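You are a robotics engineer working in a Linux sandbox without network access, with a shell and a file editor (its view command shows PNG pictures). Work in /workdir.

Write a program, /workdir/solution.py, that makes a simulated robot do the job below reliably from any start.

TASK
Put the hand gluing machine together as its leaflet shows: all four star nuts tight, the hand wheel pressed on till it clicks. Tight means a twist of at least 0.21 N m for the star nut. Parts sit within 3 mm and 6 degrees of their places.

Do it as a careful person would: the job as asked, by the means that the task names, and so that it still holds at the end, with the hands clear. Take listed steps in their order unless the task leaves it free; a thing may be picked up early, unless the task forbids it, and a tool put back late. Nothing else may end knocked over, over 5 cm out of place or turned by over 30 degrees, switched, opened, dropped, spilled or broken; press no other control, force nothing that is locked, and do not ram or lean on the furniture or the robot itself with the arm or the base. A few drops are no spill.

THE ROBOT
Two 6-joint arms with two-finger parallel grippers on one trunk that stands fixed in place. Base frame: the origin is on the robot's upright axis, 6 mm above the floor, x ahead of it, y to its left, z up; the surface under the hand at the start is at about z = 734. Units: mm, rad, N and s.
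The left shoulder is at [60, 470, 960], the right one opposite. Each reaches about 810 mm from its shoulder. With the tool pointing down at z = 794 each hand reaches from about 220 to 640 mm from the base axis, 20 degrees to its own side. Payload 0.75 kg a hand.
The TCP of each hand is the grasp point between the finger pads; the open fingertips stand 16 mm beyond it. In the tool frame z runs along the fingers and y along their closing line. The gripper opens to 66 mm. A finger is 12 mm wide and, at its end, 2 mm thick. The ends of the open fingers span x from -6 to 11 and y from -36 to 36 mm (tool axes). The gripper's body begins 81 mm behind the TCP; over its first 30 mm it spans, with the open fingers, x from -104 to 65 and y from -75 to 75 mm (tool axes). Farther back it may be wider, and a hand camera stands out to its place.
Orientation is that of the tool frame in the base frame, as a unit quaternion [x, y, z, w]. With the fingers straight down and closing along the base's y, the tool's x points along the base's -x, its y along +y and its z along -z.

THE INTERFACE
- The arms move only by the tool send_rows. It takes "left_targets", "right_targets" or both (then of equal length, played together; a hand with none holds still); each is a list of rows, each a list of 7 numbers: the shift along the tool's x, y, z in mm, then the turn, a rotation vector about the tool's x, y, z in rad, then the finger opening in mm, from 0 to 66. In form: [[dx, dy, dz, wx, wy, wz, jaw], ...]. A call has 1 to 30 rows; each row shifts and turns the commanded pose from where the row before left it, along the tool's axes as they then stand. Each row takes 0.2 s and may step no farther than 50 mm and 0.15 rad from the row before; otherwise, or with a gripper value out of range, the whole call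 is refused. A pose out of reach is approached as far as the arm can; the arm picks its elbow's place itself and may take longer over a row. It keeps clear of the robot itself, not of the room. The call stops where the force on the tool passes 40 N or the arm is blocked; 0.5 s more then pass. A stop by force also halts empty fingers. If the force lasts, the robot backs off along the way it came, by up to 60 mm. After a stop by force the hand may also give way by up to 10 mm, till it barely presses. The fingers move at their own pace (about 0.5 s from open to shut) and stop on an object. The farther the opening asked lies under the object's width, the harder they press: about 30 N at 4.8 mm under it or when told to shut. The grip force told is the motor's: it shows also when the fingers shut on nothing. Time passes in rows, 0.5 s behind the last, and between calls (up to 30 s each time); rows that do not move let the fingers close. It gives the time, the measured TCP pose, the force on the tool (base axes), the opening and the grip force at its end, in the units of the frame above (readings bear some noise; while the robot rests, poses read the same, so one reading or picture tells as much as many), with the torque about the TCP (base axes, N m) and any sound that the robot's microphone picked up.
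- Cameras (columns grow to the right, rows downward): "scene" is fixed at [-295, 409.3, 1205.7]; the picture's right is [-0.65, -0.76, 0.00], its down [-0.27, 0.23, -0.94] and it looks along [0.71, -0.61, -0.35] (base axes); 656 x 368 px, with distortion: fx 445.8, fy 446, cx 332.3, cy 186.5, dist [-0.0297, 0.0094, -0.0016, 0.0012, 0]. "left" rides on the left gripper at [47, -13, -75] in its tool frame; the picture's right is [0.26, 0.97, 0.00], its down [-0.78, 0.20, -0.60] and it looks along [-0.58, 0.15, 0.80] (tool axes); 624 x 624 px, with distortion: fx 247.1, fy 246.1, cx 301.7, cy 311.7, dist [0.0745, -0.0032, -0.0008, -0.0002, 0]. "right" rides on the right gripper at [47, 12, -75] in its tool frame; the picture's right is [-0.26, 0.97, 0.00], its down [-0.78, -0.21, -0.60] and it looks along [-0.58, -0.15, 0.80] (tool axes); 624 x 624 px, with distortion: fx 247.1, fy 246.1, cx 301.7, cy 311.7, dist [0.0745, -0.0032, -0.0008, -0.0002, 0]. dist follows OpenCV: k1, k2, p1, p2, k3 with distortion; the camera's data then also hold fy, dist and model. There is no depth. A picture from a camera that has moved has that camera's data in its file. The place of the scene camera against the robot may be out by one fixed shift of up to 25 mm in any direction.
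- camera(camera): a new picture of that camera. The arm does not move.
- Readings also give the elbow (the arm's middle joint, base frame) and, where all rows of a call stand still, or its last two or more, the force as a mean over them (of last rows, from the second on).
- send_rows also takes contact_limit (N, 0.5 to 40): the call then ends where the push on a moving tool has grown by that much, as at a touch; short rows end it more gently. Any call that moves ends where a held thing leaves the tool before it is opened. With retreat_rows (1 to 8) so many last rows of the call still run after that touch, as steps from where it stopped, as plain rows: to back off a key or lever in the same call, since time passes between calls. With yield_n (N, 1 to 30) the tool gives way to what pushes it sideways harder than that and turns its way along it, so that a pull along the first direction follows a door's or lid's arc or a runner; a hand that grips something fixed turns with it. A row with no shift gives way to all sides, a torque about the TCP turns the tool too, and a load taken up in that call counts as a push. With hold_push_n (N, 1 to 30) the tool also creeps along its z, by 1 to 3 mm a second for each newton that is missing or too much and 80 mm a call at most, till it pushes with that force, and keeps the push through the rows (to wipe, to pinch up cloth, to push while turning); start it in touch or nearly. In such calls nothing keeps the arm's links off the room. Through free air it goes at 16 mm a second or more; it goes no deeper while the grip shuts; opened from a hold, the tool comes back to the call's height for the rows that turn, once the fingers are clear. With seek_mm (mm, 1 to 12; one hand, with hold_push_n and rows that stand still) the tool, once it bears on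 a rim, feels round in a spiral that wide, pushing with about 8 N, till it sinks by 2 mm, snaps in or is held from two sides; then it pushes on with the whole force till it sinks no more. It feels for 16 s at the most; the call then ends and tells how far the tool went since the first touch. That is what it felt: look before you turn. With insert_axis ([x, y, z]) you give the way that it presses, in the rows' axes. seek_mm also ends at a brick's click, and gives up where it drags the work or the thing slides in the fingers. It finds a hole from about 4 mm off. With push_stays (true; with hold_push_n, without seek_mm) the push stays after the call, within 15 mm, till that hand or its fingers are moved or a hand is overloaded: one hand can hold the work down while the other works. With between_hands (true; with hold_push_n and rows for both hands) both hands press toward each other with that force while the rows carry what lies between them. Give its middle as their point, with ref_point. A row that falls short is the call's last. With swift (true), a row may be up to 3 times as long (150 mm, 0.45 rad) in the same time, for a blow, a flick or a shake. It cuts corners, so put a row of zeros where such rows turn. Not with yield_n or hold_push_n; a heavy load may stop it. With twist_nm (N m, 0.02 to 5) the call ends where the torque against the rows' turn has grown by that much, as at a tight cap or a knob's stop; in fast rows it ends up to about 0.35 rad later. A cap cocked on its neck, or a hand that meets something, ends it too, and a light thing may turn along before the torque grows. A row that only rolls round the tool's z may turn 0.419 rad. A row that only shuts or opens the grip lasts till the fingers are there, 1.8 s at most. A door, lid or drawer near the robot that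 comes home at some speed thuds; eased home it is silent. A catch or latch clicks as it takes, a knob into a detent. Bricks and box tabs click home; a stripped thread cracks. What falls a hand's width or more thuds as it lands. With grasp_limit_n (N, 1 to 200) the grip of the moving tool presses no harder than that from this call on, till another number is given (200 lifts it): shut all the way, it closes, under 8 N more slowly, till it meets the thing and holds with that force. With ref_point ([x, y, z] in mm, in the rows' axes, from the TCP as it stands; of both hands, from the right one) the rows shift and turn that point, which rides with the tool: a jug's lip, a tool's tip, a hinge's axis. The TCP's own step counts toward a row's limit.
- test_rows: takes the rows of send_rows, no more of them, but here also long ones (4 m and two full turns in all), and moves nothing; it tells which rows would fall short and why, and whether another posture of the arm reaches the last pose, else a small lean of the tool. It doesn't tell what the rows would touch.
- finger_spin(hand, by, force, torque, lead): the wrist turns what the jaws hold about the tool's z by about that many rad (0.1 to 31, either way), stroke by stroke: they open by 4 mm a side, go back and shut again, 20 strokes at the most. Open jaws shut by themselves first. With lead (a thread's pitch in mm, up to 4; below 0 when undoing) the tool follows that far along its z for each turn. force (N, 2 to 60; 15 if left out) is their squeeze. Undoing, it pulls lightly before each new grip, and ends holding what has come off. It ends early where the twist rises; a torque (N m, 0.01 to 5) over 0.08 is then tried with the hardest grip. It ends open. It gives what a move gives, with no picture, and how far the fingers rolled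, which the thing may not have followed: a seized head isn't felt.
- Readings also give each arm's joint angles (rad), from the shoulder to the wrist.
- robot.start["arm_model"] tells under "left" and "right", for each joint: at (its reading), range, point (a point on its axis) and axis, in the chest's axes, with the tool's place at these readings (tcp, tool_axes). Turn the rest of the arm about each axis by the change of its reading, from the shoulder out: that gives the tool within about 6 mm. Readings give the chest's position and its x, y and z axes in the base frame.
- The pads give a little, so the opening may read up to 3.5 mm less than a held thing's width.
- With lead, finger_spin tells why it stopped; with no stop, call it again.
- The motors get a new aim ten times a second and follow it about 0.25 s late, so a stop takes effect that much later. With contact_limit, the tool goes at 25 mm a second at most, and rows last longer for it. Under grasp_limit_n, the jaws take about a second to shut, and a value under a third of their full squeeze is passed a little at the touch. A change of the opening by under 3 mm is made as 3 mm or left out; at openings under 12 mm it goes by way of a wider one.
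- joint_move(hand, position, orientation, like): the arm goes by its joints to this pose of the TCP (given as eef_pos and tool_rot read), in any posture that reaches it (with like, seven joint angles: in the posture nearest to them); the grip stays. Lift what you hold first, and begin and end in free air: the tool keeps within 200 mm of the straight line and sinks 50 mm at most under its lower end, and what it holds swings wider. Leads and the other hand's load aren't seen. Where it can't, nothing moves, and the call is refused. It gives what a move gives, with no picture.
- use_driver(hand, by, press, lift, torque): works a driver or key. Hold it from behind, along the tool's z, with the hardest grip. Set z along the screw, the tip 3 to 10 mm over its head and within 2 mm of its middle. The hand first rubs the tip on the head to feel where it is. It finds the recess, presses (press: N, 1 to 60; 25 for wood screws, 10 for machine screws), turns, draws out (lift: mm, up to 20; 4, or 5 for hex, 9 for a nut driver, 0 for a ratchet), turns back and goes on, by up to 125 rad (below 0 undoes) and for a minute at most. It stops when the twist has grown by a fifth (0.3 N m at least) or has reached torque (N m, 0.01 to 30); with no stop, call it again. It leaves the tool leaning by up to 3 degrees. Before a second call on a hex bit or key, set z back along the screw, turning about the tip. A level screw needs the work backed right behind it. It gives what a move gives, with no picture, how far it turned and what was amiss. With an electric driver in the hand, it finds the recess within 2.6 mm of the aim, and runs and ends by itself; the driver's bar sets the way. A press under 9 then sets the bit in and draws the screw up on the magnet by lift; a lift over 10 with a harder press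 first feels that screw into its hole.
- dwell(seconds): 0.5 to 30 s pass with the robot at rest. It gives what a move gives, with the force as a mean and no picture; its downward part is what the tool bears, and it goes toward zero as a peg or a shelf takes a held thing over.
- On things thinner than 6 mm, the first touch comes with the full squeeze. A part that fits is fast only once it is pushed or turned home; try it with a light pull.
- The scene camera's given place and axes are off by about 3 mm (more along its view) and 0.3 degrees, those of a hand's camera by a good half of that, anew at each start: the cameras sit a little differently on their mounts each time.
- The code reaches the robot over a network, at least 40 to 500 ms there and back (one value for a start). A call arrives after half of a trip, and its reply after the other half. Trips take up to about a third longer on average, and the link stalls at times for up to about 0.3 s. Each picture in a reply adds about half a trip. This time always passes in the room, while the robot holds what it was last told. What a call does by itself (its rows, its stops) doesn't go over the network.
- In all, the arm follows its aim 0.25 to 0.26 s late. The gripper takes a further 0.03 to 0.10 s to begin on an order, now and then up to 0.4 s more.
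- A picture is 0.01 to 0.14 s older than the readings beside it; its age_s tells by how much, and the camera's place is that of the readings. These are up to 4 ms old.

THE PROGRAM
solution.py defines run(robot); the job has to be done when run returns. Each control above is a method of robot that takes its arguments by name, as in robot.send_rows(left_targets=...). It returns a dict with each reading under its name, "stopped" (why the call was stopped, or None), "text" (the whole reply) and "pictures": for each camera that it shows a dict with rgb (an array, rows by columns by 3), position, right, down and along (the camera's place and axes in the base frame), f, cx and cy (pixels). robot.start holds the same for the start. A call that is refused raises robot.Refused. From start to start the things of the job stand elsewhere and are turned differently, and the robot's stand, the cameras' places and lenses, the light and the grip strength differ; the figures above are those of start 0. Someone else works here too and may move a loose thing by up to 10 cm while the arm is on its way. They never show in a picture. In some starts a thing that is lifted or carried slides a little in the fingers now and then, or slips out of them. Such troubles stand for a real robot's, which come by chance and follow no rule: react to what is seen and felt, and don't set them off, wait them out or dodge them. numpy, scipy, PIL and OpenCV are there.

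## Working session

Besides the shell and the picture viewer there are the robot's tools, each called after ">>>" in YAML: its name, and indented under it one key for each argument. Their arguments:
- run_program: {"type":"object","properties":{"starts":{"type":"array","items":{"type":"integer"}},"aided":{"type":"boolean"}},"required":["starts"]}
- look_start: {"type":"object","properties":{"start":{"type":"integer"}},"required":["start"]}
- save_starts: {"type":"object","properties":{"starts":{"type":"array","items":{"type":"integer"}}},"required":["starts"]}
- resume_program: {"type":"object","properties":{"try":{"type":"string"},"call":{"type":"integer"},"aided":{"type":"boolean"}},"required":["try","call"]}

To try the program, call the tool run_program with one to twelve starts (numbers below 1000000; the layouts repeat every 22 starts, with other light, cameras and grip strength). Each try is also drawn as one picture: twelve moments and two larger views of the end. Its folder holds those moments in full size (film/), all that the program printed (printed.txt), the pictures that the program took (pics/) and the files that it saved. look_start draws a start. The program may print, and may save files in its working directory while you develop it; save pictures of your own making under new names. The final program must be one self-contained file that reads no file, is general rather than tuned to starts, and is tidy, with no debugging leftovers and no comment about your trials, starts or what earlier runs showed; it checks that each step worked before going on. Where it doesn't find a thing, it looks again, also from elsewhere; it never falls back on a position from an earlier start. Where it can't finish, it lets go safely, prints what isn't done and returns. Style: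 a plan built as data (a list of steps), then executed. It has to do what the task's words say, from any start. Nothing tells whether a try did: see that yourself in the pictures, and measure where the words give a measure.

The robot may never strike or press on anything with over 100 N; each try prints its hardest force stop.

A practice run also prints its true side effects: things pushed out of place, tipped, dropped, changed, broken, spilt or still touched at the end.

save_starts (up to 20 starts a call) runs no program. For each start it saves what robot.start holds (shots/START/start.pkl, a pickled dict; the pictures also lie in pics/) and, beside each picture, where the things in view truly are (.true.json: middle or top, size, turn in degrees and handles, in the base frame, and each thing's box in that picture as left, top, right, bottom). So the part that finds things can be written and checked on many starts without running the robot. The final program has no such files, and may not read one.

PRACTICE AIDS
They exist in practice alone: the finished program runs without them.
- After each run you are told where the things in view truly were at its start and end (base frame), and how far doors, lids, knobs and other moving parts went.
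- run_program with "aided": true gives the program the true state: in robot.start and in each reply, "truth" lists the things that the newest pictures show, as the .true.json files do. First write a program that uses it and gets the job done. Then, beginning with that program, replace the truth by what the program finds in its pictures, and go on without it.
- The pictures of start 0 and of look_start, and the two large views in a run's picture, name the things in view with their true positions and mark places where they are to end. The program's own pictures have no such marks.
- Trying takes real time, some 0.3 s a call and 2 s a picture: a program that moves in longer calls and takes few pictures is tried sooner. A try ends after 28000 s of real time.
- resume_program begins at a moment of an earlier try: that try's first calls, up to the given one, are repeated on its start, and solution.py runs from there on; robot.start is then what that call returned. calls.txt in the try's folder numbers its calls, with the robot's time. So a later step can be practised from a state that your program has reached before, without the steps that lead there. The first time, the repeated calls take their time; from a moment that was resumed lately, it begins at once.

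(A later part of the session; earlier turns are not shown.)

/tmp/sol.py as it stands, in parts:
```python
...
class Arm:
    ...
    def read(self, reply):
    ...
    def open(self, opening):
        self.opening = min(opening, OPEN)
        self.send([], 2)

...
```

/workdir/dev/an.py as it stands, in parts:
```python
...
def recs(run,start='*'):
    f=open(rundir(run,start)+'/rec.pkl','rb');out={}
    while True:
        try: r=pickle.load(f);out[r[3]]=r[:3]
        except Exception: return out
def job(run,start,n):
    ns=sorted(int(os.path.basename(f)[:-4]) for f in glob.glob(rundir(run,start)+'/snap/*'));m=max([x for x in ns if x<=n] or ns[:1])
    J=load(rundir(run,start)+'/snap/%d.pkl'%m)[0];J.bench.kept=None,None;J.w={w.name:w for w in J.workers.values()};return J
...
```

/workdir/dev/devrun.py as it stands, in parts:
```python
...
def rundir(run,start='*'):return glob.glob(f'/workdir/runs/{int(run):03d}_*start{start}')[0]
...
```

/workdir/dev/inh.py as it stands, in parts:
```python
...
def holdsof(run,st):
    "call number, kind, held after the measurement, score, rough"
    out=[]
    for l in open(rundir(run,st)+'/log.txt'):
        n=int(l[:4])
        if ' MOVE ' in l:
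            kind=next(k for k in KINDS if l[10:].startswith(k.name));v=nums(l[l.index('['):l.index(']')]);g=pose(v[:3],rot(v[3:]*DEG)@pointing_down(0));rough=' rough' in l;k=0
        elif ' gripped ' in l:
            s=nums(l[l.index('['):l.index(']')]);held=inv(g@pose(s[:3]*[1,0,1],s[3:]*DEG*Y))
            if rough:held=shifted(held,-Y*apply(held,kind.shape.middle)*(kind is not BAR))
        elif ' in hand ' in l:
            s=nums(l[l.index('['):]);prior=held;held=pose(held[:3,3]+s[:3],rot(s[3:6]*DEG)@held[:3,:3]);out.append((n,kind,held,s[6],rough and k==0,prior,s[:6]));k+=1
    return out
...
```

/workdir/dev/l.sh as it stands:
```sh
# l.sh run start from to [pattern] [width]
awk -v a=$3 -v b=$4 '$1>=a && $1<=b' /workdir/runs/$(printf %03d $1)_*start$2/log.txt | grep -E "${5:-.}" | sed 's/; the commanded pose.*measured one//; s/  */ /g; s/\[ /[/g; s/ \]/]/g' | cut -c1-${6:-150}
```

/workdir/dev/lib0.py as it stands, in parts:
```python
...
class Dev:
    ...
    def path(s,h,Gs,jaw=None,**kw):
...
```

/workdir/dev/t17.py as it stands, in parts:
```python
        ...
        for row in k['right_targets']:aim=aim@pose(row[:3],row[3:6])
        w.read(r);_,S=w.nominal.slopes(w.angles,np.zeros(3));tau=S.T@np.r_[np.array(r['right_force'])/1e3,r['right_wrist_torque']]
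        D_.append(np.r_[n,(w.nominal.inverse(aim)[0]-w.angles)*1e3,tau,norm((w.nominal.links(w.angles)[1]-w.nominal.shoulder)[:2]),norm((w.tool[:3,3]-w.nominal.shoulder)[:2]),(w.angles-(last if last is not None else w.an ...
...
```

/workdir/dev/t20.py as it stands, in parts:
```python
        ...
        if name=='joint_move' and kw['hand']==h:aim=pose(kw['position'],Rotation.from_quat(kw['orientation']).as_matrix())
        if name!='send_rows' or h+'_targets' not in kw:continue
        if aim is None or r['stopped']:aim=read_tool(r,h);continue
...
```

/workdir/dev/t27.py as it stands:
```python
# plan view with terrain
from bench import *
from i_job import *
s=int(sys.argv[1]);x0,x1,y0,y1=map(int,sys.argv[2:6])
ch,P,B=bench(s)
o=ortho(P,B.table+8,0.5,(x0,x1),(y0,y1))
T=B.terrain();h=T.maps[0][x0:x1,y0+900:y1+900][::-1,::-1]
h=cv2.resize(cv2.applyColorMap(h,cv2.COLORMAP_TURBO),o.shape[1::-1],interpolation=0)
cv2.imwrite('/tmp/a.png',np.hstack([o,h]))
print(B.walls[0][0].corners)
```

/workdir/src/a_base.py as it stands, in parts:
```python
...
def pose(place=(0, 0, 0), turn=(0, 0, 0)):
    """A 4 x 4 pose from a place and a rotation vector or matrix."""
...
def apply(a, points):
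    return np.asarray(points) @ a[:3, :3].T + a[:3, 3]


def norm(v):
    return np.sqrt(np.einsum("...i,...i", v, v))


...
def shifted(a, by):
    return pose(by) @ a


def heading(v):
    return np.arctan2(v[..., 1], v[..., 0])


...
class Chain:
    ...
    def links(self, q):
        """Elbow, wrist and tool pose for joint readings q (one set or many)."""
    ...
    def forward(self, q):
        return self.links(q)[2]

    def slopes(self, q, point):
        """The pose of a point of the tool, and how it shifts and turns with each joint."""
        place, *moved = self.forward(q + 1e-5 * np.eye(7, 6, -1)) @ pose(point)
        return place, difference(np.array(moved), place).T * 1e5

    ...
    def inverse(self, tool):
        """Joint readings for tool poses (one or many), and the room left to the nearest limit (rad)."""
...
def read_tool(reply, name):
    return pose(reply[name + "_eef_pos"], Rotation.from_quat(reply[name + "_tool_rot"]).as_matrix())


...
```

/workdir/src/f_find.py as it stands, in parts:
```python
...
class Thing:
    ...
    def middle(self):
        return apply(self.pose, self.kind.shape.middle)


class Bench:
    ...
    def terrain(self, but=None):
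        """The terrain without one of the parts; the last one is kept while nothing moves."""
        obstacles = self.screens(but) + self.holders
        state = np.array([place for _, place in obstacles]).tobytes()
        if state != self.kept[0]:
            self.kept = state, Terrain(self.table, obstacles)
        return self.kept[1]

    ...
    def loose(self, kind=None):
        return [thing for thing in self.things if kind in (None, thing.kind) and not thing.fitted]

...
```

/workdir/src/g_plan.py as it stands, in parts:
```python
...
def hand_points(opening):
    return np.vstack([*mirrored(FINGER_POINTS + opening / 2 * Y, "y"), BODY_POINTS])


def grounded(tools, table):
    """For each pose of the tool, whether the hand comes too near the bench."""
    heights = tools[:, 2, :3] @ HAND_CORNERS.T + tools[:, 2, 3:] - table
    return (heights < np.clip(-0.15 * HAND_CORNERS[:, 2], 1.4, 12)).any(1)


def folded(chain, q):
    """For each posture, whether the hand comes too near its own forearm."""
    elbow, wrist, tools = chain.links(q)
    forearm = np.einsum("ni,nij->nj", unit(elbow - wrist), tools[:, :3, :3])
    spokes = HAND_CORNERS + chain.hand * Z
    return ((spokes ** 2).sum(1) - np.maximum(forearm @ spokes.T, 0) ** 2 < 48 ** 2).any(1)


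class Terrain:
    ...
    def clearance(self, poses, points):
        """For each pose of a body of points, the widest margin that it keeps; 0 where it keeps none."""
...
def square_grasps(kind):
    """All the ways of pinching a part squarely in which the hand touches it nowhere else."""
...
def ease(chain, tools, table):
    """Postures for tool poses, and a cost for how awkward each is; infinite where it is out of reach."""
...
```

View /tmp/a.png

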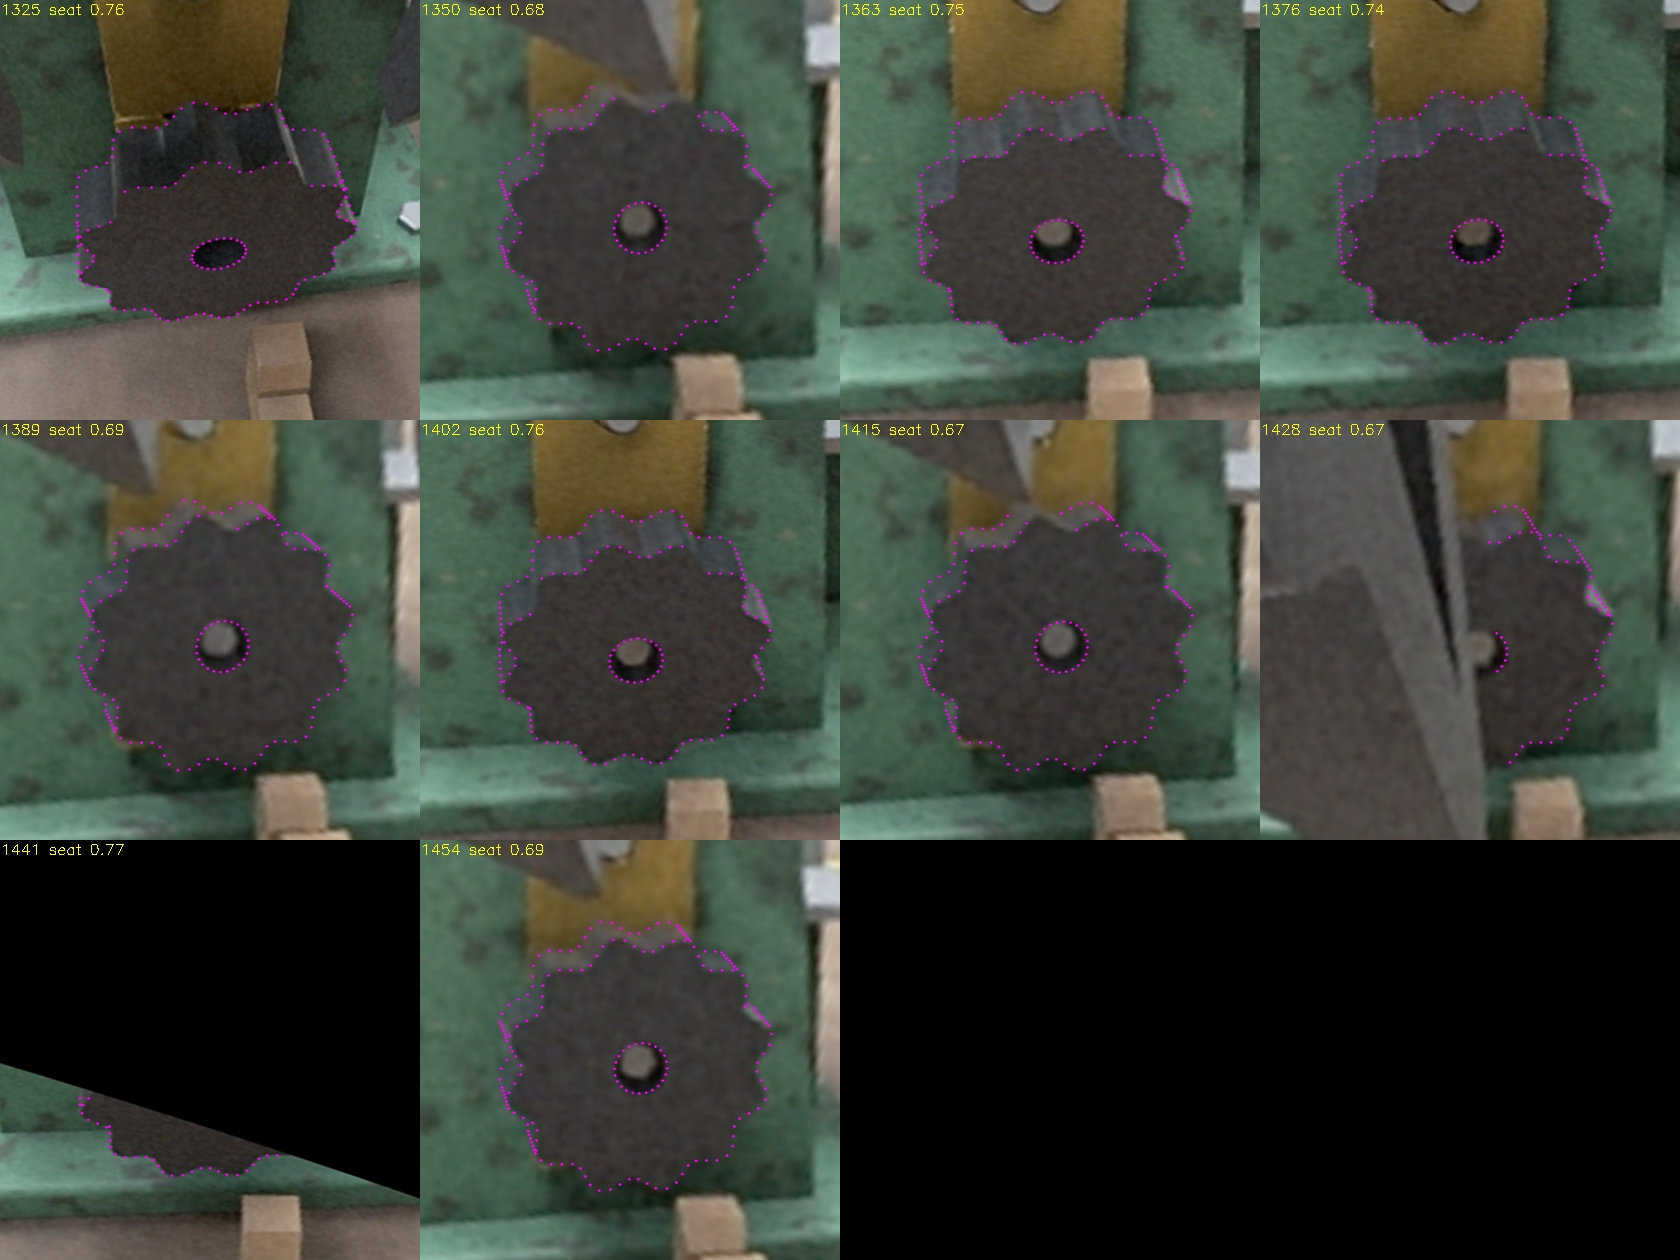

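```bash
cd /workdir/dev && bash l.sh 24 12 1325 1334 . 170; bash l.sh 24 12 1344 1374 . 200;  bash l.sh 24 19 1124 1140 "press" 200; bash l.sh 24 15 1135 1150 "press" 200;bash l.sh 24 16 1131 1150 "press" 200
```

```text
1325 frame [-0.4 -0.3 1.3 0.1 -0. -0.] 0.76
1325 SEAT hand wheel [0.1 -3.3 -0.5 -0. -0. 0.1] 0.76
1325 DRIVE hand wheel right cost 3.6 drop 3.3 [0. -20. 14.6 42.9 -42.9 82.4]
1326 > 11 [-0.2 0.8 0.9 0.3 0.4 -2.] F [1.2 0.8 2.6] w 18.7 
1327 > 9 [-1.4 0.3 1.8 3.2 3. 8.4] F [-5.4 -1. 1.7] w 18.7 
1328 frame [-0.5 -0. 1.4 0.1 -0. 0.] 0.64
1329 > 3 [1.4 -1.8 -0.4 1.2 1.4 -3.9] F [4.8 -0.4 -3.2] w 18.7 
1329 settle [-1.4 1.8 0.4 -1.2 -1.4 3.9]
1330 > 1 [-0.1 0.3 -1. -1.4 1.1 -2.7] F [5.2 0.7 -3.4] w 18.7 
1330 settle [0. -0.3 1. -1.4 -3.6 0.6]
1331 > 3 [0.6 -2.4 -1.6 -1.4 2.7 -3.9] F [6.6 -0.6 -3.5] w 18.7 
1331 press 0 [0.1 -2.5 -1.6] [6.6, -0.6, -3.5] False
1332 > 2 [1.4 -6.1 -2. -1.9 -2.9 -8.2] F [7.1 -3.4 -3.5] w 18.7 
1332 press 4 [0.2 -2.3 -2.1] [7.1, -3.4, -3.5] False
1333 > 2 [3.2 -9.6 -2.7 -5.3 -6.4 -12.8] F [7. -6.2 -3.3] w 18.7 
1333 press 8 [1.3 -2.2 -2.8] [7.0, -6.2, -3.3] False
1334 > 2 [5.3 -13.1 -3.2 -9.1 -11.2 -18.1] F [8.5 -8. -4.] w 18.7 
1334 press 12 [2.7 -2.1 -3.3] [8.5, -8.0, -4.0] False
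1344 > 2 [21. -48.6 -4.2 -24.4 -11.4 -68.] F [-8.7 -34.3 9.1] w 21.2 
1344 press 52 [11. -0.3 -4.3] [-8.7, -34.3, 9.1] False
1345 > 1 [16.2 -48.1 1.7 -21.8 -14.8 -69.6] F [4.5 0.5 -3.2] w 18.7 
1346 > 4 [17.5 -48.1 2.6 -23.5 -18.7 -76.] F [-4.2 0.8 1.1] w 18.7 
1347 > 5 [1.2 -39.8 -1.9 4.9 6.2 -32.] F [3.6 -0.1 -3.] w 18.7 
1347 TROUBLE the hand wheel did not click
1348 > 1 [-1.8 -39.9 2.7 -0.7 2.9 -25.6] F [4.7 -0.6 -3.6] w 18.7 
1349 > 5 [-2.9 -38.9 5.1 -1.4 -8.6 -29.3] F [-1. 0.1 -3.5] w 18.7 
1349 SNAP
1350 frame [-1.1 -0.8 1.1 0. -0.1 -0.1] 0.78
1350 SEAT hand wheel [1.4 -1.4 -0.2 1.4 -0. 1.2] 0.68
1350 DRIVE hand wheel right cost 3.6 drop 1.4 [0. -25.1 7.2 42.9 42.9 -82.4]
1351 > 25 [9.8 -42. -1.5 3.8 -5.7 -29.2] F [-1. -0.6 1.] w 18.7 
1352 > 6 [6.2 -42.4 -1.3 -5.5 5.6 -31.7] F [-3.3 0.2 2.6] w 18.7 
1353 frame [-0.4 -0.8 0.8 0.1 0. 0.1] 0.71
1354 > 6 [7.1 -42.5 -1.8 4.9 -0.4 -31.4] F [-1.7 -0.2 0.3] w 18.7 
1354 settle [-7.4 42.6 1.7 -4.7 0.8 31.3]
1355 > 1 [8.6 -41.2 -1.6 -2.6 0.2 -37.8] F [1.8 0. -0.9] w 18.7 
1355 settle [-6.8 41.7 1.5 -6.4 0.8 28.1]
1356 > 1 [8. -41.2 -1.5 -2.9 1. -35.1] F [3.8 0.2 -1.8] w 18.7 
1356 settle [-6.3 41.7 1.4 -6.3 0.5 25.5]
1357 > 1 [8. -41.4 -1.4 -2.4 1.1 -35.2] F [4.5 0.6 -2.2] w 18.7 
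1358 > 1 [4.3 -38.3 0.4 2.7 9.6 -34.9] F [3.9 0.2 -3.1] w 18.7 
1359 > 5 [5.4 -42.9 0.3 7.4 11.7 -32.9] F [-4.6 0.6 0.8] w 18.7 
1360 > 5 [2. -39.4 6.7 -0.2 -14.1 -28.7] F [5.7 0.2 -3.8] w 18.7 
1360 TROUBLE the hand wheel did not click
1361 > 1 [-1.9 -39. 0.8 1.7 11.8 -28.6] F [4.4 -0.3 -2.9] w 18.7 
1362 > 5 [-3.5 -39.5 2.1 4. 0.3 -28.2] F [0.6 0.2 -3.7] w 18.7 
1362 SNAP
1363 frame [-0.1 -0.9 0.8 -0. 0. 0.] 0.76
1363 SEAT hand wheel [1.2 0.1 -0.9 1.2 -0. 1.3] 0.75
1363 DRIVE hand wheel right cost 5.1 drop -0.1 [0. -25.1 7.2 42.9 42.9 -82.4]
1364 > 7 [8.7 -42. -2.1 -5.7 1.4 -33.4] F [-4.6 -0.7 1.1] w 18.7 
1365 > 6 [5.4 -41.3 0. 1. 4. -25.1] F [-5.6 -0.4 2.6] w 18.7 
1366 frame [-0.1 -0.8 0.8 0.1 0.1 0.1] 0.72
1367 > 6 [7.4 -43.8 -2.2 -0.1 -2.2 -34.2] F [-3.8 -0.6 1.8] w 18.7 
1367 settle [-7.7 43.9 2.3 0.3 2.6 34.1]
1368 > 1 [8.7 -42.8 -1.8 -3.8 1.9 -38.] F [-1.6 -0.1 1.1] w 18.7 
1368 settle [-6.8 43.3 1.6 -3. 0.3 29.7]
1369 > 1 [8.3 -42.8 -1.7 -3.3 1.7 -36.3] F [1.1 -0.3 -1.2] w 18.7 
1369 settle [-6.4 43.2 1.5 -3.7 0.4 27.6]
1370 > 1 [8.2 -42.6 -1.6 -3.5 1.9 -36.1] F [1.7 -0.3 -1.2] w 18.7 
1371 > 1 [4.7 -39.6 1.4 9.9 0.9 -31.8] F [3. -0.2 -0.6] w 18.7 
1372 > 5 [4.1 -43.7 -0.4 12.8 5.4 -32.1] F [-1.1 -0.2 -0.2] w 18.7 
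1373 > 5 [3.2 -41. 6. -1. -14.6 -30.7] F [5.6 0. -2.9] w 18.7 
1373 TROUBLE the hand wheel did not click
1374 > 1 [-1.2 -37.9 0.9 2.8 14.1 -31.7] F [1.5 0. -3.] w 18.7 
1130 press 0 [1.7 -2.4 -0.7] [-3.8, -2.6, -0.9] False
1131 press 4 [2.8 -2. -0.5] [-1.0, -7.5, 0.0] False
1132 press 8 [4.5 -1.7 -1.4] [-1.6, -12.0, -0.6] False
1133 press 12 [5.9 -1.8 -2.1] [-2.4, -14.7, -0.3] False
1134 press 16 [8. -0. -2.7] [-0.9, -15.3, -0.7] False
1135 press 20 [9. 0.2 -3.2] [-3.5, -21.8, 2.6] True
1143 press 0 [-2.2 -2.1 -2.5] [5.4, -3.0, -3.4] False
1144 press 4 [-2.1 -1.7 -3.6] [5.5, -6.6, -3.0] False
1145 press 8 [-1.4 -1.6 -4.4] [4.8, -9.1, -4.7] False
1146 press 12 [-1.6 -1.4 -3.9] [6.0, -11.3, -4.1] False
1147 press 16 [-1. -1.2 -3.9] [5.1, -15.3, -3.8] False
1148 press 20 [-0.1 -0.7 -3.] [5.2, -16.7, -3.8] False
1149 press 24 [0.5 -0. -3.9] [3.9, -20.1, -2.6] True
1138 press 0 [1. -2.2 -0.2] [5.7, -2.7, -3.8] False
1139 press 4 [0.8 -1.9 -1.] [6.1, -5.9, -2.6] False
1140 press 8 [1.1 -1.6 -0.6] [5.3, -7.0, -3.5] False
1141 press 12 [2. -1.4 -0.3] [6.3, -10.6, -4.1] False
1142 press 16 [2.9 -1.2 0.4] [6.8, -13.4, -3.6] False
1143 press 20 [3.7 -1.2 -0.3] [7.4, -15.6, -3.1] False
1144 press 24 [4.2 -0.8 -0.6] [7.4, -17.7, -2.1] False
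1145 press 28 [5. 0. -1.3] [8.8, -20.1, -3.0] True
```

```bash
cd /workdir/dev && cat > x.py <<'E'
from an import *
np.set_printoptions(precision=1)
def series(run,st,n0,n1,arm='right'):
    R=recs(run,st);ns=sorted(int(os.path.basename(f)[:-4]) for f in glob.glob(rundir(run,st)+'/snap/*'));m=max(x for x in ns if x<=n0)
    J=job(run,st,m);w=J.w[arm];aim=w.aim;out=[]
    for n in range(m+1,n1):
        nm,kw,r=R[n]
        if arm+'_targets' not in kw:continue
        for row in kw[arm+'_targets']:aim=aim@pose(row[:3],row[3:6])
        w.read(r);_,sl=w.nominal.slopes(w.angles,np.zeros(3))
        tau=sl[:3].T@np.array(r[arm+'_force'])/1000+sl[3:].T@np.array(r[arm+'_wrist_torque'])
        dq=w.angles-w.nominal.inverse(aim)[0]
        if n>=n0:out.append((n,dq,tau,norm(aim[:3,3]-read_tool(r,arm)[:3,3])))
    return out
o=series(24,12,1326,1345)
for n,dq,tau,d in o:print(n,dq*1e3,tau,'%.1f'%d)
o+=series(24,19,1125,1137)+series(24,16,1132,1147)+series(24,4,800,1150)
dq=np.array([x[1] for x in o]);tau=np.array([x[2] for x in o])
for j in range(6):
    p=np.polyfit(dq[:,j],tau[:,j],1);print(j,p,'%.2f'%np.std(tau[:,j]-np.polyval(p,dq[:,j])))
R=recs(24,12);print(R[1344][2]['text'][-300:]);print(R[1345][1]);print(R[1345][2]['text'][-300:])
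E
OMP_NUM_THREADS=1 python x.py
```

```text
1326 [ 0.6  2.4  0.2 -9.9 -1.9  1.9] [ 0.1 -1.2 -1.   0.5 -0.1 -0. ] 2.9
1327 [  0.9   3.6   6.5 -12.6   5.8   6.6] [ 0.8  0.1  1.5 -0.5  1.1  0. ] 6.4
1329 [ -4.8  42.2  -9.6 -12.4   8.4   5.9] [-1.1  0.8 -0.8  0.  -1.  -0. ] 18.5
1330 [ -3.8  43.3  -8.2 -10.8   2.7   7.4] [-0.8  0.8 -1.   0.1 -1.1 -0. ] 19.6
1331 [ -8.9  46.5  -8.1 -12.3   4.8   6.2] [-1.7  0.7 -1.3  0.2 -1.4 -0. ] 21.4
1332 [-16.9  44.   -2.3 -12.4   2.1  -2.9] [-2.9  0.7 -1.3 -0.2 -1.6 -0. ] 22.9
1333 [-24.2  44.4  -2.8 -16.2   0.2  -5. ] [-4.1  0.6 -1.3 -0.4 -1.6 -0.1] 25.0
1334 [-31.3  43.8  -3.  -19.8  -3.   -7.3] [-5.2  0.8 -1.5 -0.6 -2.  -0.1] 27.5
1335 [-38.9  41.4  -1.2 -24.5  -3.   -8.2] [-6.4  0.5 -1.5 -0.9 -2.1 -0.1] 29.8
1336 [-46.3  40.5  -0.  -28.9  -3.4  -9.6] [-7.1  0.5 -1.3 -1.1 -2.1 -0.1] 32.7
1337 [-53.4  40.9  -0.5 -31.6  -4.9 -10. ] [-8.4  0.7 -1.  -1.5 -2.2 -0.1] 35.9
1338 [-61.1  38.1   2.1 -33.2  -6.4 -10.2] [-9.6  0.5 -0.9 -1.7 -2.3 -0.1] 38.8
1339 [-66.9  33.    6.8 -32.8  -7.2  -4.1] [-9.7  0.4 -0.6 -1.7 -2.1 -0. ] 40.4
1340 [-74.7  25.4  11.6 -36.5  -5.3  -4.6] [-9.6  0.6  1.8 -2.7 -0.7 -0.1] 42.8
1341 [-82.9  15.2  11.5 -40.8  -2.5  -0.8] [-9.8 -0.6  1.4 -2.5 -0.3 -0.1] 44.8
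1342 [-91.8   3.6  12.  -43.6   1.1  -0.8] [-10.3  -1.    2.2  -3.    0.3  -0.1] 47.5
1343 [-100.4    2.9   13.3  -46.5    4.2   -4.4] [-12.4  -2.    1.8  -3.1   0.3  -0.1] 51.5
1344 [-109.2    2.9   14.5  -49.2    8.1   -7.3] [-12.2  -1.8   3.   -3.6   1.   -0.1] 55.6
0 [ 2.6 -0.4] 2.07
1 [ 0.5 -0.1] 1.40
2 [-0.1 -0.1] 1.47
3 [ 0.6 -0.1] 0.52
4 [ 1.9 -0.2] 1.00
5 [ 0. -0.] 0.09
rasp_force: 7.3
right_joint angles: [0.168, 0.747, 0.0, 1.604, 1.098, 1.129, -2.246]
right_elbow: [303.8, -429.0, 1139.0]
right joints allow a turn about the tool's z of: [5.236, -0.698]
chest position: [-0.3, -0.6, 959.9]
chest axes: [[1.0, 0.0, 0.0003], [0.0, 1.0, 0.0006], [-0.0003, -0.0006, 1.0]]
{'right_targets': [[11.2286439, -5.2905872, -24.3983725, 0.0351255, 0.013893, 0.0070152, 18.0], [11.5247647, -6.2211886, -24.0380937, 0.0351255, 0.013893, 0.0070152, 18.0]]}
: 18.7
right_grasp_force: 0.1
right_joint angles: [0.065, 0.731, 0.0, 1.616, 1.063, 1.131, -2.257]
right_elbow: [304.0, -453.9, 1144.0]
right joints allow a turn about the tool's z of: [5.236, -0.698]
chest position: [-0.0, -0.1, 959.9]
chest axes: [[1.0, 0.0, 0.0], [0.0, 1.0, 0.0], [0.0, 0.0, 1.0]]
```

```bash
cd /workdir/dev && bash l.sh 24 13 0 9999 "MOVE|DRIVE|SEAT|STOP|SEARCH|gripped" 150 | tail -22; bash l.sh 24 13 180 225 ">" 100
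```

```text
 86 SEAT bearing block [-0.2 0.5 -0.8 0.2 0.6 -0.2] 0.84
 86 MOVE bearing block None left cost 2.4 drop 0 [4.9 0. 30.8 0. 10. 0.] t 175.4
 93 gripped 23.0 22.8 [-0.4 -0.2 0.1 0. -0.1 -0.3]
 106 MOVE bearing block low in the right slot right cost 2.0 drop 50 [2. 0. 32. 0. -10. 0.] t 127.8
 113 gripped 23.0 22.8 [0.2 0.4 -0.9 -0.1 -0. -0.1]
 154 SEAT bearing block [-0.3 -0.3 0.7 -0.9 -0.7 -0.] 0.69
 154 MOVE trough between its locators right cost 3.3 drop 0 [28.5 -20.4 39.2 -15.7 -15.7 -89.] t 272.1
 161 gripped 2.5 2.6 [-0.2 0.1 1. -0.1 0.1 0.2]
 180 SEAT trough [-0.3 1.8 -0.2 -0.9 -0.9 -0.5] 0.88
 190 SEAT trough [-1.3 0.3 0.9 -0.4 0.2 -0.3] 0.66
 190 MOVE steel roller in the lower blocks right cost 8.2 drop 6 [0. -12. -9. -122. 122. 10.7] t 338.6
 205 gripped 39.5 40 [-2.5 0.8 -1.2 -0.1 -0.4 0.1]
 209 STOP stopped in row 5 (right hand): the arm was blocked [2.3, 1.9, -4.0] 39.5 [587.9 -214. 791.1]
 214 STOP stopped in row 6 (right hand): the arm was blocked [2.4, 0.5, -2.6] 39.2 [586.7 -218.7 820.3]
 219 STOP stopped in row 6 (right hand): the arm was blocked [-3.9, -1.8, -4.5] 39.2 [578.2 -224. 870.1]
 224 STOP stopped in row 5 (right hand): the arm was blocked [4.5, 2.1, -3.3] 39.2 [564.3 -231. 866.1]
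 229 STOP stopped in row 5 (right hand): the arm was blocked [-0.8, -0.5, -4.1] 39.2 [546.8 -239.7 875.]
 234 STOP stopped in row 5 (right hand): the arm was blocked [1.2, 1.1, -3.9] 39.2 [534.6 -244.8 876.7]
 239 STOP stopped in row 5 (right hand): the arm was blocked [1.1, 1.7, -3.9] 39.2 [534.5 -244.7 886.6]
 244 STOP stopped in row 5 (right hand): the arm was blocked [2.5, 0.1, -4.0] 39.2 [534.2 -244.9 881.1]
 249 STOP stopped in row 6 (right hand): the arm was blocked [-0.1, -0.5, -3.0] 39.2 [536.2 -242.6 889.]
 254 STOP stopped in row 6 (right hand): the arm was blocked [-9.3, -4.9, -6.9] 39.2 [531.2 -233.3 918.4]
 181 > 10 [-0.9 -0.8 -0.8 -2. 3.3 -3.3] F [3.9 1.2 -2.3] w 10.5 
 182 > 11 [-0.6 0.6 1.9 -0.1 0.9 4.3] F [1.3 0. 1.3] w 10.5 
 185 > 14 [-1.1 -0.5 -1. 2.3 -0.7 2.6] F [0.5 1.4 -2.] w 66.0 
 186 > 15 [1.3 2.4 3.3 8.3 -2.4 1.] F [-0.3 0.9 1.8] w 66.0 
 188 > 26 [-0.6 -1.5 -0.6 -9.1 -0.7 -3.3] F [-7.6 -8. -3.6] w 66.0 
 189 > 7 [-0.6 0.7 1. 3.2 0.9 2.3] F [0. 1.9 2.4] w 66.0 
 191 > 12 [0.3 -2.3 -3.5 0.9 3.9 -5.4] F [6.8 3. 1.6] w 51.0 
 192 > 16 [1.1 1.7 1.3 -0.5 1.1 -1.] F [0. -0.8 1.9] w 51.0 
 194 > 4 [-0.8 1.2 -0.4 0.1 0.3 5.9] F [-2.1 -0.7 1.8] w 51.0 
 196 > 1 [-2.4 0.7 -1.8 -3.7 7.9 5.3] F [-5.9 -1.8 0.4] w 51.0 
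 197 > 1 [-0.5 -1.2 -1.7 -1.7 5.3 -1.8] F [-6.3 -2.5 2.2] w 51.0 
 198 > 1 [2.5 -0. 0.8 3.2 -10. -3.4] F [-8.6 -3.8 1.] w 51.0 
 199 > 1 [2.7 -0.1 0.6 4.6 -10.3 -4.8] F [0.8 0.5 -0.6] w 51.0 
 200 > 1 [-0.5 -0.9 1.1 -1.6 7.3 1.] F [-8.3 -3.9 0.5] w 51.0 
 201 > 6 [-1.3 0.3 1.2 -5.6 2.6 -0.4] F [1.9 0.8 2.5] w 51.0 
 202 > 1 [-2.3 0.7 -1.6 0.5 5.4 7.2] F [-5.9 -2.6 1.9] w 51.0 
 203 > 1 [2.7 2.3 2.4 4.6 -11.7 0.3] F [-9.5 -3.7 1.] w 51.0 
 204 > 1 [2.1 0.7 1.7 3.3 -9.2 -4.2] F [-3.6 -0.5 0.9] w 51.0 
 206 > 6 [-9.3 -4.6 -33.1 -19.8 47.6 12.] F [12.7 6.3 -10.3] w 39.5 
 210 > 1 [2.8 1. -3.2 3.9 -18.5 -7.7] F [6.3 3.2 -3.2] w 39.5 ['stops so far: 1']
 211 > 5 [-2.2 -1.8 -29.2 -12.6 16.7 -12.3] F [12. 5.1 -12.4] w 39.5 ['stops so far: 1']
 215 > 1 [4.2 1.6 -0.6 8.4 -21.3 1.3] F [2.6 1.1 -8.8] w 39.2 ['stops so far: 2']
 216 > 5 [4.5 1.2 -17.7 8.2 -6.8 -0.4] F [6.5 3.1 -9.7] w 39.2 ['stops so far: 2']
 220 > 1 [0.8 0.4 -3.6 2.8 -7.3 1.] F [16.7 7.3 -7.4] w 39.2 ['stops so far: 3']
 221 > 5 [1.7 0.6 -17.7 -5.1 14.9 -0.3] F [11.8 4.5 -9.8] w 39.2 ['stops so far: 3']
 225 > 1 [-0.1 0.1 -10.1 2.9 -5.8 0.] F [22.5 8.8 -8.1] w 39.2 ['stops so far: 4']
```

```bash
cd /workdir/dev && cat > x.py <<'E'
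from an import *
np.set_printoptions(precision=2)
for run,st,ns in((24,13,list(range(205,262))),(23,1,list(range(211,244))+list(range(269,282))),(24,12,None),(24,16,None),(24,21,None),(24,15,None)):
    R=recs(run,st);J=job(run,st,200);w=J.w['right'];last=0;print(run,st)
    if not ns:
        L=open(rundir(run,st)+'/log.txt').read();n=int(L[L.index('MOVE steel'):].split(' gripped')[0].split()[-1]);ns=range(n,n+5)
    for n in ns:
        nm,kw,r=R[n]
        if nm=='camera':continue
        w.read(r);e,wr,t=w.nominal.links(w.angles);s=w.nominal.shoulder
        re_,rw,rt=[norm((p-s)[:2]) for p in (e,wr,t[:3,3])]
        _,sl=w.nominal.slopes(w.angles,np.zeros(3))
        tau=sl[:3].T@np.array(r['right_force'])/1000+sl[3:].T@np.array(r['right_wrist_torque'])
        if nm=='send_rows' and len(kw['right_targets'])>4 and not r['stopped']:print(n,'e%.0f w%.0f t%.0f T%.1f'%(re_,rw,rt,(12*re_+17.6*rw+9*rt)/1e3),'dq %.0f'%(1e3*(w.angles[1]-last)),'tau %.1f'%tau[1],w.angles[[1,2,4]])
        last=w.angles[1]
E
OMP_NUM_THREADS=1 python x.py
```

```text
24 13
206 e282 w561 t589 T18.6 dq -6 tau 3.1 [0.97 0.97 1.07]
211 e282 w566 t582 T18.6 dq 1 tau 4.7 [0.97 0.92 1.18]
216 e282 w578 t588 T18.9 dq 3 tau 4.6 [0.98 0.76 1.37]
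221 e284 w584 t572 T18.8 dq 6 tau 4.4 [0.99 0.57 1.64]
226 e283 w582 t552 T18.6 dq 3 tau 5.0 [0.98 0.64 1.67]
231 e283 w583 t532 T18.4 dq 6 tau 4.5 [0.99 0.61 1.81]
236 e281 w581 t524 T18.3 dq -10 tau 1.9 [0.97 0.62 1.85]
241 e281 w581 t520 T18.3 dq 5 tau 4.4 [0.97 0.63 1.86]
246 e280 w579 t516 T18.2 dq 1 tau 4.3 [0.96 0.69 1.82]
251 e275 w575 t528 T18.2 dq -40 tau 4.7 [0.92 0.61 1.85]
256 e267 w564 t524 T17.8 dq -41 tau 2.3 [0.86 0.57 1.91]
258 e203 w502 t511 T15.9 dq -330 tau 2.5 [0.53 1.12 1.45]
259 e234 w491 t509 T16.0 dq 145 tau 1.8 [0.68 1.44 0.95]
23 1
212 e290 w579 t617 T19.2 dq -4 tau 3.5 [1.05 0.79 1.12]
216 e290 w586 t615 T19.3 dq 2 tau 5.9 [1.05 0.69 1.26]
221 e291 w589 t605 T19.3 dq 3 tau 3.8 [1.06 0.61 1.4 ]
228 e290 w585 t588 T19.1 dq 1 tau 4.9 [1.05 0.7  1.38]
233 e289 w589 t587 T19.1 dq -19 tau 5.2 [1.04 0.48 1.63]
240 e282 w581 t549 T18.5 dq -24 tau 5.2 [0.97 0.64 1.69]
243 e224 w522 t513 T16.5 dq -347 tau 2.1 [0.62 1.04 1.53]
269 e222 w469 t501 T15.4 dq -5 tau 4.5 [0.62 1.56 0.8 ]
271 e256 w548 t603 T18.1 dq 179 tau 4.9 [0.8  0.54 1.53]
272 e259 w559 t616 T18.5 dq 17 tau 1.8 [0.81 0.74 1.3 ]
275 e271 w560 t616 T18.7 dq 59 tau 2.2 [0.89 0.94 1.02]
281 e270 w563 t623 T18.8 dq -38 tau 2.1 [0.89 0.91 1.04]
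24 12
192 e269 w549 t570 T18.0 dq -36 tau 5.2 [0.88 1.06 1.1 ]
194 e261 w554 t539 T17.7 dq -50 tau 3.4 [0.83 0.53 1.86]
195 e255 w555 t534 T17.6 dq -36 tau 2.2 [0.79 0.78 1.68]
24 16
191 e232 w489 t524 T16.1 dq -47 tau 4.3 [0.67 1.45 0.85]
193 e193 w493 t489 T15.4 dq -179 tau 2.4 [0.49 1.12 1.56]
194 e196 w490 t482 T15.3 dq 12 tau 1.3 [0.5  1.26 1.43]
24 21
223 e230 w486 t463 T15.5 dq -44 tau 4.5 [0.66 1.46 1.17]
225 e180 w479 t469 T14.8 dq -223 tau 2.6 [0.43 1.2  1.57]
226 e172 w471 t472 T14.6 dq -31 tau 2.5 [0.4  1.24 1.5 ]
24 15
168 e229 w479 t512 T15.8 dq -43 tau 4.9 [0.65 1.51 0.82]
170 e182 w480 t470 T14.9 dq -212 tau 2.7 [0.44 1.24 1.52]
171 e183 w474 t464 T14.7 dq 4 tau 1.2 [0.44 1.37 1.38]
```

```bash
cd /workdir/dev && bash l.sh 24 13 257 270 . 130; cat > x.py <<'E'
from an import *
R=recs(24,13);J=job(24,13,200);w=J.w['right']
for n in range(260,269):
    if R[n][0]!='camera':w.read(R[n][2]);print(n,apply(w.tool,PADS),w.width)
E
OMP_NUM_THREADS=1 python x.py;  bash l.sh 24 21 500 1000 "MOVE|DRIVE|SEAT|STOP|SEARCH|gripped|TROUBLE|measure" 150 | grep -A28 -m1 "MOVE bridge bar None.*rough"
```

```text
 258 > 11 [-1.1 -0.4 -19.8 -31.5 19.9 5.3] F [5.9 10.5 -4.4] w 39.2 ['stops so far: 10']
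 259 > 11 [-2.9 -4.2 -0.7 5.4 -5. 0.6] F [-0.1 0.5 -3.3] w 39.2 ['stops so far: 10']
 260 in hand [0.5 -0.1 0. -0.1 -0.3 -0.1] 0.53 
 262 > 4 [-2.1 1.3 0. 3.7 -0.9 1.2] F [-3.5 -5.5 -2.9] w 39.2 ['stops so far: 10']
 262 settle [2.2 -1.3 -0. -3.6 0.8 -1.2]
 263 > 1 [-0. 1.1 0.1 3.9 -2.8 2.6] F [-3.7 -5.6 -3.8] w 39.2 ['stops so far: 10']
 263 settle [0.1 -1. -0.2 -5.9 4.4 -1.9]
 264 > 3 [0.6 0.3 1.5 -0.8 -2.1 2.6] F [-4.2 -7.1 -0.7] w 39.2 ['stops so far: 10']
 265 > 1 [0. 0. 0. 0. 0. 0.] F [-4.5 -6.7 -0.2] w 39.2 ['stops so far: 10']
 267 > 6 [1.8 2.8 0.8 6.8 -3. -3.7] F [-0.9 0.4 -2.6] w 53.2 ['stops so far: 10']
 268 measure steel roller [4.9 -1.2 -4.5 -0.4 -0.6 0.4] 0.51
 269 > 16 [1.6 0.6 3.9 11.5 1.2 -1.2] F [5.4 0.7 1.] w 53.2 ['stops so far: 10']
261 [306.3 -19.1 792.2] 39.2
262 [307.5 -13.9 764. ] 39.2
263 [309.5 -14.1 764.2] 39.2
264 [310.2 -14.8 758.5] 39.2
265 [310.2 -14.8 758.5] 39.2
266 [310.4 -14.4 758.6] 53.2
267 [312.3 -11.5 804.4] 53.2
 551 MOVE bridge bar None right cost 17.1 drop 0 rough [-24.3 6.2 20.2 -13.6 -25.6 -55.5] t 811.0
 554 measure bridge bar [-0.4 -0.2 -0.2 -0. -0. -0.] 0.82
 556 measure bridge bar [-0.6 -0.1 0.8 -0.1 0.2 -0.1] 0.79
 562 STOP stopped in row 1 (right hand): the force on the tool passed its limit at 40 N (the readings are from after the stop) [-7.7, -4.0, -0.2] 16.8
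 563 gripped 0.0 48.0 [-2. -1.4 -0.9 0.2 -0.3 0.1]
 563 TROUBLE the bridge bar was missed by the fingers
 582 SEARCH bridge bar [667.5 -121.6 755.8] [680. -110. 755.1] [0.1 -0. 10.] 0.83 0.60
 582 MOVE bridge bar None right cost 15.1 drop 0 rough [-37.3 7.2 15.6 -43.6 13.5 139.8] t 864.1
 585 measure bridge bar [0.1 -1.1 0.7 0.3 -0. -0.1] 0.78
 587 measure bridge bar [0. 0.3 -0.3 0.2 0. -0.1] 0.79
 590 gripped 0.0 33.0 [0.7 -0.1 -0.6 0.1 0. -0.2]
 590 TROUBLE the bridge bar was missed by the fingers
 608 SEARCH bridge bar [680.2 -111. 755.5] [714.9 -56.7 754.6] [0.1 1. -10.] 0.00 0.56
 621 SEARCH bridge bar [525. -150. 769.8] [682. -107.5 758.4] [0.4 0.5 10.] 0.22 0.40
 634 SEARCH bridge bar [525. 75. 769.8] [711. -49.2 756.8] [-0.7 1.2 -9.9] 0.00 0.32
 652 SEARCH bridge bar [525. -375. 769.8] [574.9 -321.7 772.] [-4.6 8.8 1.] 0.00 0.32
 664 SEARCH bridge bar [300. -150. 769.8] [678.8 -102.7 759.1] [0.4 -1.4 -9.9] 0.39 0.33
 675 SEARCH bridge bar [300. 75. 769.8] [679.1 -111. 756.6] [-0.6 -0.5 10.] 0.27 0.20
 686 SEARCH bridge bar [525. 300. 769.8] [680.3 -112.8 757.8] [0.1 1.9 9.8] 0.13 0.24
 699 SEARCH bridge bar [300. -375. 769.8] [432.6 -379.5 771.6] [-0. 10. 0.9] 0.38 0.34
 712 SEARCH bridge bar [525. -600. 769.8] [496.8 -453.8 781.8] [0.7 6.1 7.9] 0.56 0.36
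 723 SEARCH2 [503.3 -439.5 775.2] [0.7 -8.2 -5.7] 0.40 0.44
 734 SEARCH bridge bar [300. 300. 769.8] [676.6 -113.9 755.9] [-0.2 -2.1 -9.8] 0.32 0.24
 746 SEARCH bridge bar [300. -600. 769.8] [680.2 -111. 755.5] [0.1 0. -10.] 0.00 0.22
 746 TROUBLE the bridge bar was not found
 763 SEARCH bridge bar [680.2 -111. 755.5] [715. -56.3 754.3] [-0.1 -0.1 -10.] 0.00 0.57
 777 SEARCH bridge bar [525. -150. 769.8] [680.5 -113.7 760.] [0.9 -0.3 -10.] 0.17 0.32
 791 SEARCH bridge bar [525. 75. 769.8] [679.3 -108. 758.9] [1. -0.3 -9.9] 0.13 0.24
 805 SEARCH bridge bar [525. -375. 769.8] [680.7 -110.8 755.7] [0.1 0.2 -10.] 0.02 0.30
```

```bash
cd /workdir/dev && cat > t28.py <<'E'
# why are square grasps infeasible: run start n kindname index
from an import *
run,st,n=map(int,sys.argv[1:4]);J=job(run,st,n);B=J.bench;K=globals()[sys.argv[4]];w=J.w[sys.argv[5]];c=w.chain
t=max(B.loose(K),key=lambda t:t.middle[0]);print(t.middle,heading(t.pose[:3,0])/DEG,B.table,[(o.kind.name,o.middle) for o in B.loose() if norm(o.middle-t.middle)<150])
G=square_grasps(K);T=B.terrain(t);tools=((t.pose@K.turns)[:,None]@G.tools).reshape(-1,4,4);W=np.tile(G.widths,len(K.turns))
_,i=np.unique(tools.round(2).reshape(-1,16),axis=0,return_index=True);tools=tools[i];W=W[i]
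q,room=c.inverse(tools);ok=(room>=0)&~grounded(tools,B.table)&(tools[:,2,2]<-.3);print(len(tools),(room>=0).sum(),ok.sum())
np.set_printoptions(precision=2)
for k in np.nonzero(ok)[0][np.argsort(tools[ok,2,2])][:int(sys.argv[6])]:
    L=[T.clearance(c.forward(np.where(np.arange(6)<j,q[k:k+1],-c.offset)),l)[0] for j,l in LINK_POINTS.items()]
    print(apply(inv(t.pose)@tools[k],PADS).round(),'tilt %.0f'%(np.arccos(-tools[k,2,2])/DEG),q[k],'room %.2f'%room[k],folded(c,q[k:k+1]),'hand',T.clearance(tools[k:k+1],hand_points(W[k]+11)),L,ease(c,shifted(tools[k:k+1],45*Z),B.table)[1])
E
OMP_NUM_THREADS=1 python t28.py 24 21 551 BAR right 22; grep -n -A12 "^BODY\|^def finger_solids" ../src/*.py | cut -d- -f3- | head -50;  rm -f /tmp/a.png; OMP_NUM_THREADS=1 python t27.py 21 420 780 -330 20
```

```text
[ 668.5 -121.3  755.2] 92.61824028191297 749.8432104404438 [('bridge bar', array([ 668.5, -121.3,  755.2]))]
6048 0 0
../src/b_geom.py:114:def finger_solids(opening):
    finger = stacked(((-0.5, 9.5), (0, 2), 16), ((-21, 23), (5, 26), -35), ((-28, 29), (7, 29), -52), (20, (7, 30), -78))
    return mirrored(finger + opening / 2 * Y, "y")


76)), box((-38, 22), 20, (-97, -84))]), box((-38, 17), 17, (-133, -96)),
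        stacked(((-104, -92), 24, -96), ((-116, -37), 24, -117), ((-78, -37), 24, -137)),
        stacked(((47,), 26, -69), ((47, 65), 26, -78), ((20, 55), 26, -92))]
WRIST = [box((-36, 12), 26, (-168, -133)), box((-20, 15), 27, (-212, -168))]
FOREARM = [box(20, 30, (-440, -195))]


@functools.cache
def hand_shape(opening, with_body=True):
    return Shape(finger_solids(opening) + (BODY if with_body else []), step=8.0)


# ---------------------------------------------------------------- fitting models to pictures


LINK_POINTS = {4: thinned(surface(FOREARM, 24), 14), 5: thinned(surface(WRIST, 14), 9)}
HAND_CORNERS = hand_shape(40).corners


def hand_points(opening):
    return np.vstack([*mirrored(FINGER_POINTS + opening / 2 * Y, "y"), BODY_POINTS])


def grounded(tools, table):
    """For each pose of the tool, whether the hand comes too near the bench."""
    heights = tools[:, 2, :3] @ HAND_CORNERS.T + tools[:, 2, 3:] - table
    return (heights < np.clip(-0.15 * HAND_CORNERS[:, 2], 1.4, 12)).any(1)
[[ 730.4 -383.6  749.6]
 [ 676.1   76.3  749.6]
 [1049.  -346.   749.6]
 [ 994.8  113.9  749.6]
 [ 889.7 -364.8 1024.6]
 [ 835.4   95.1 1024.6]]
```

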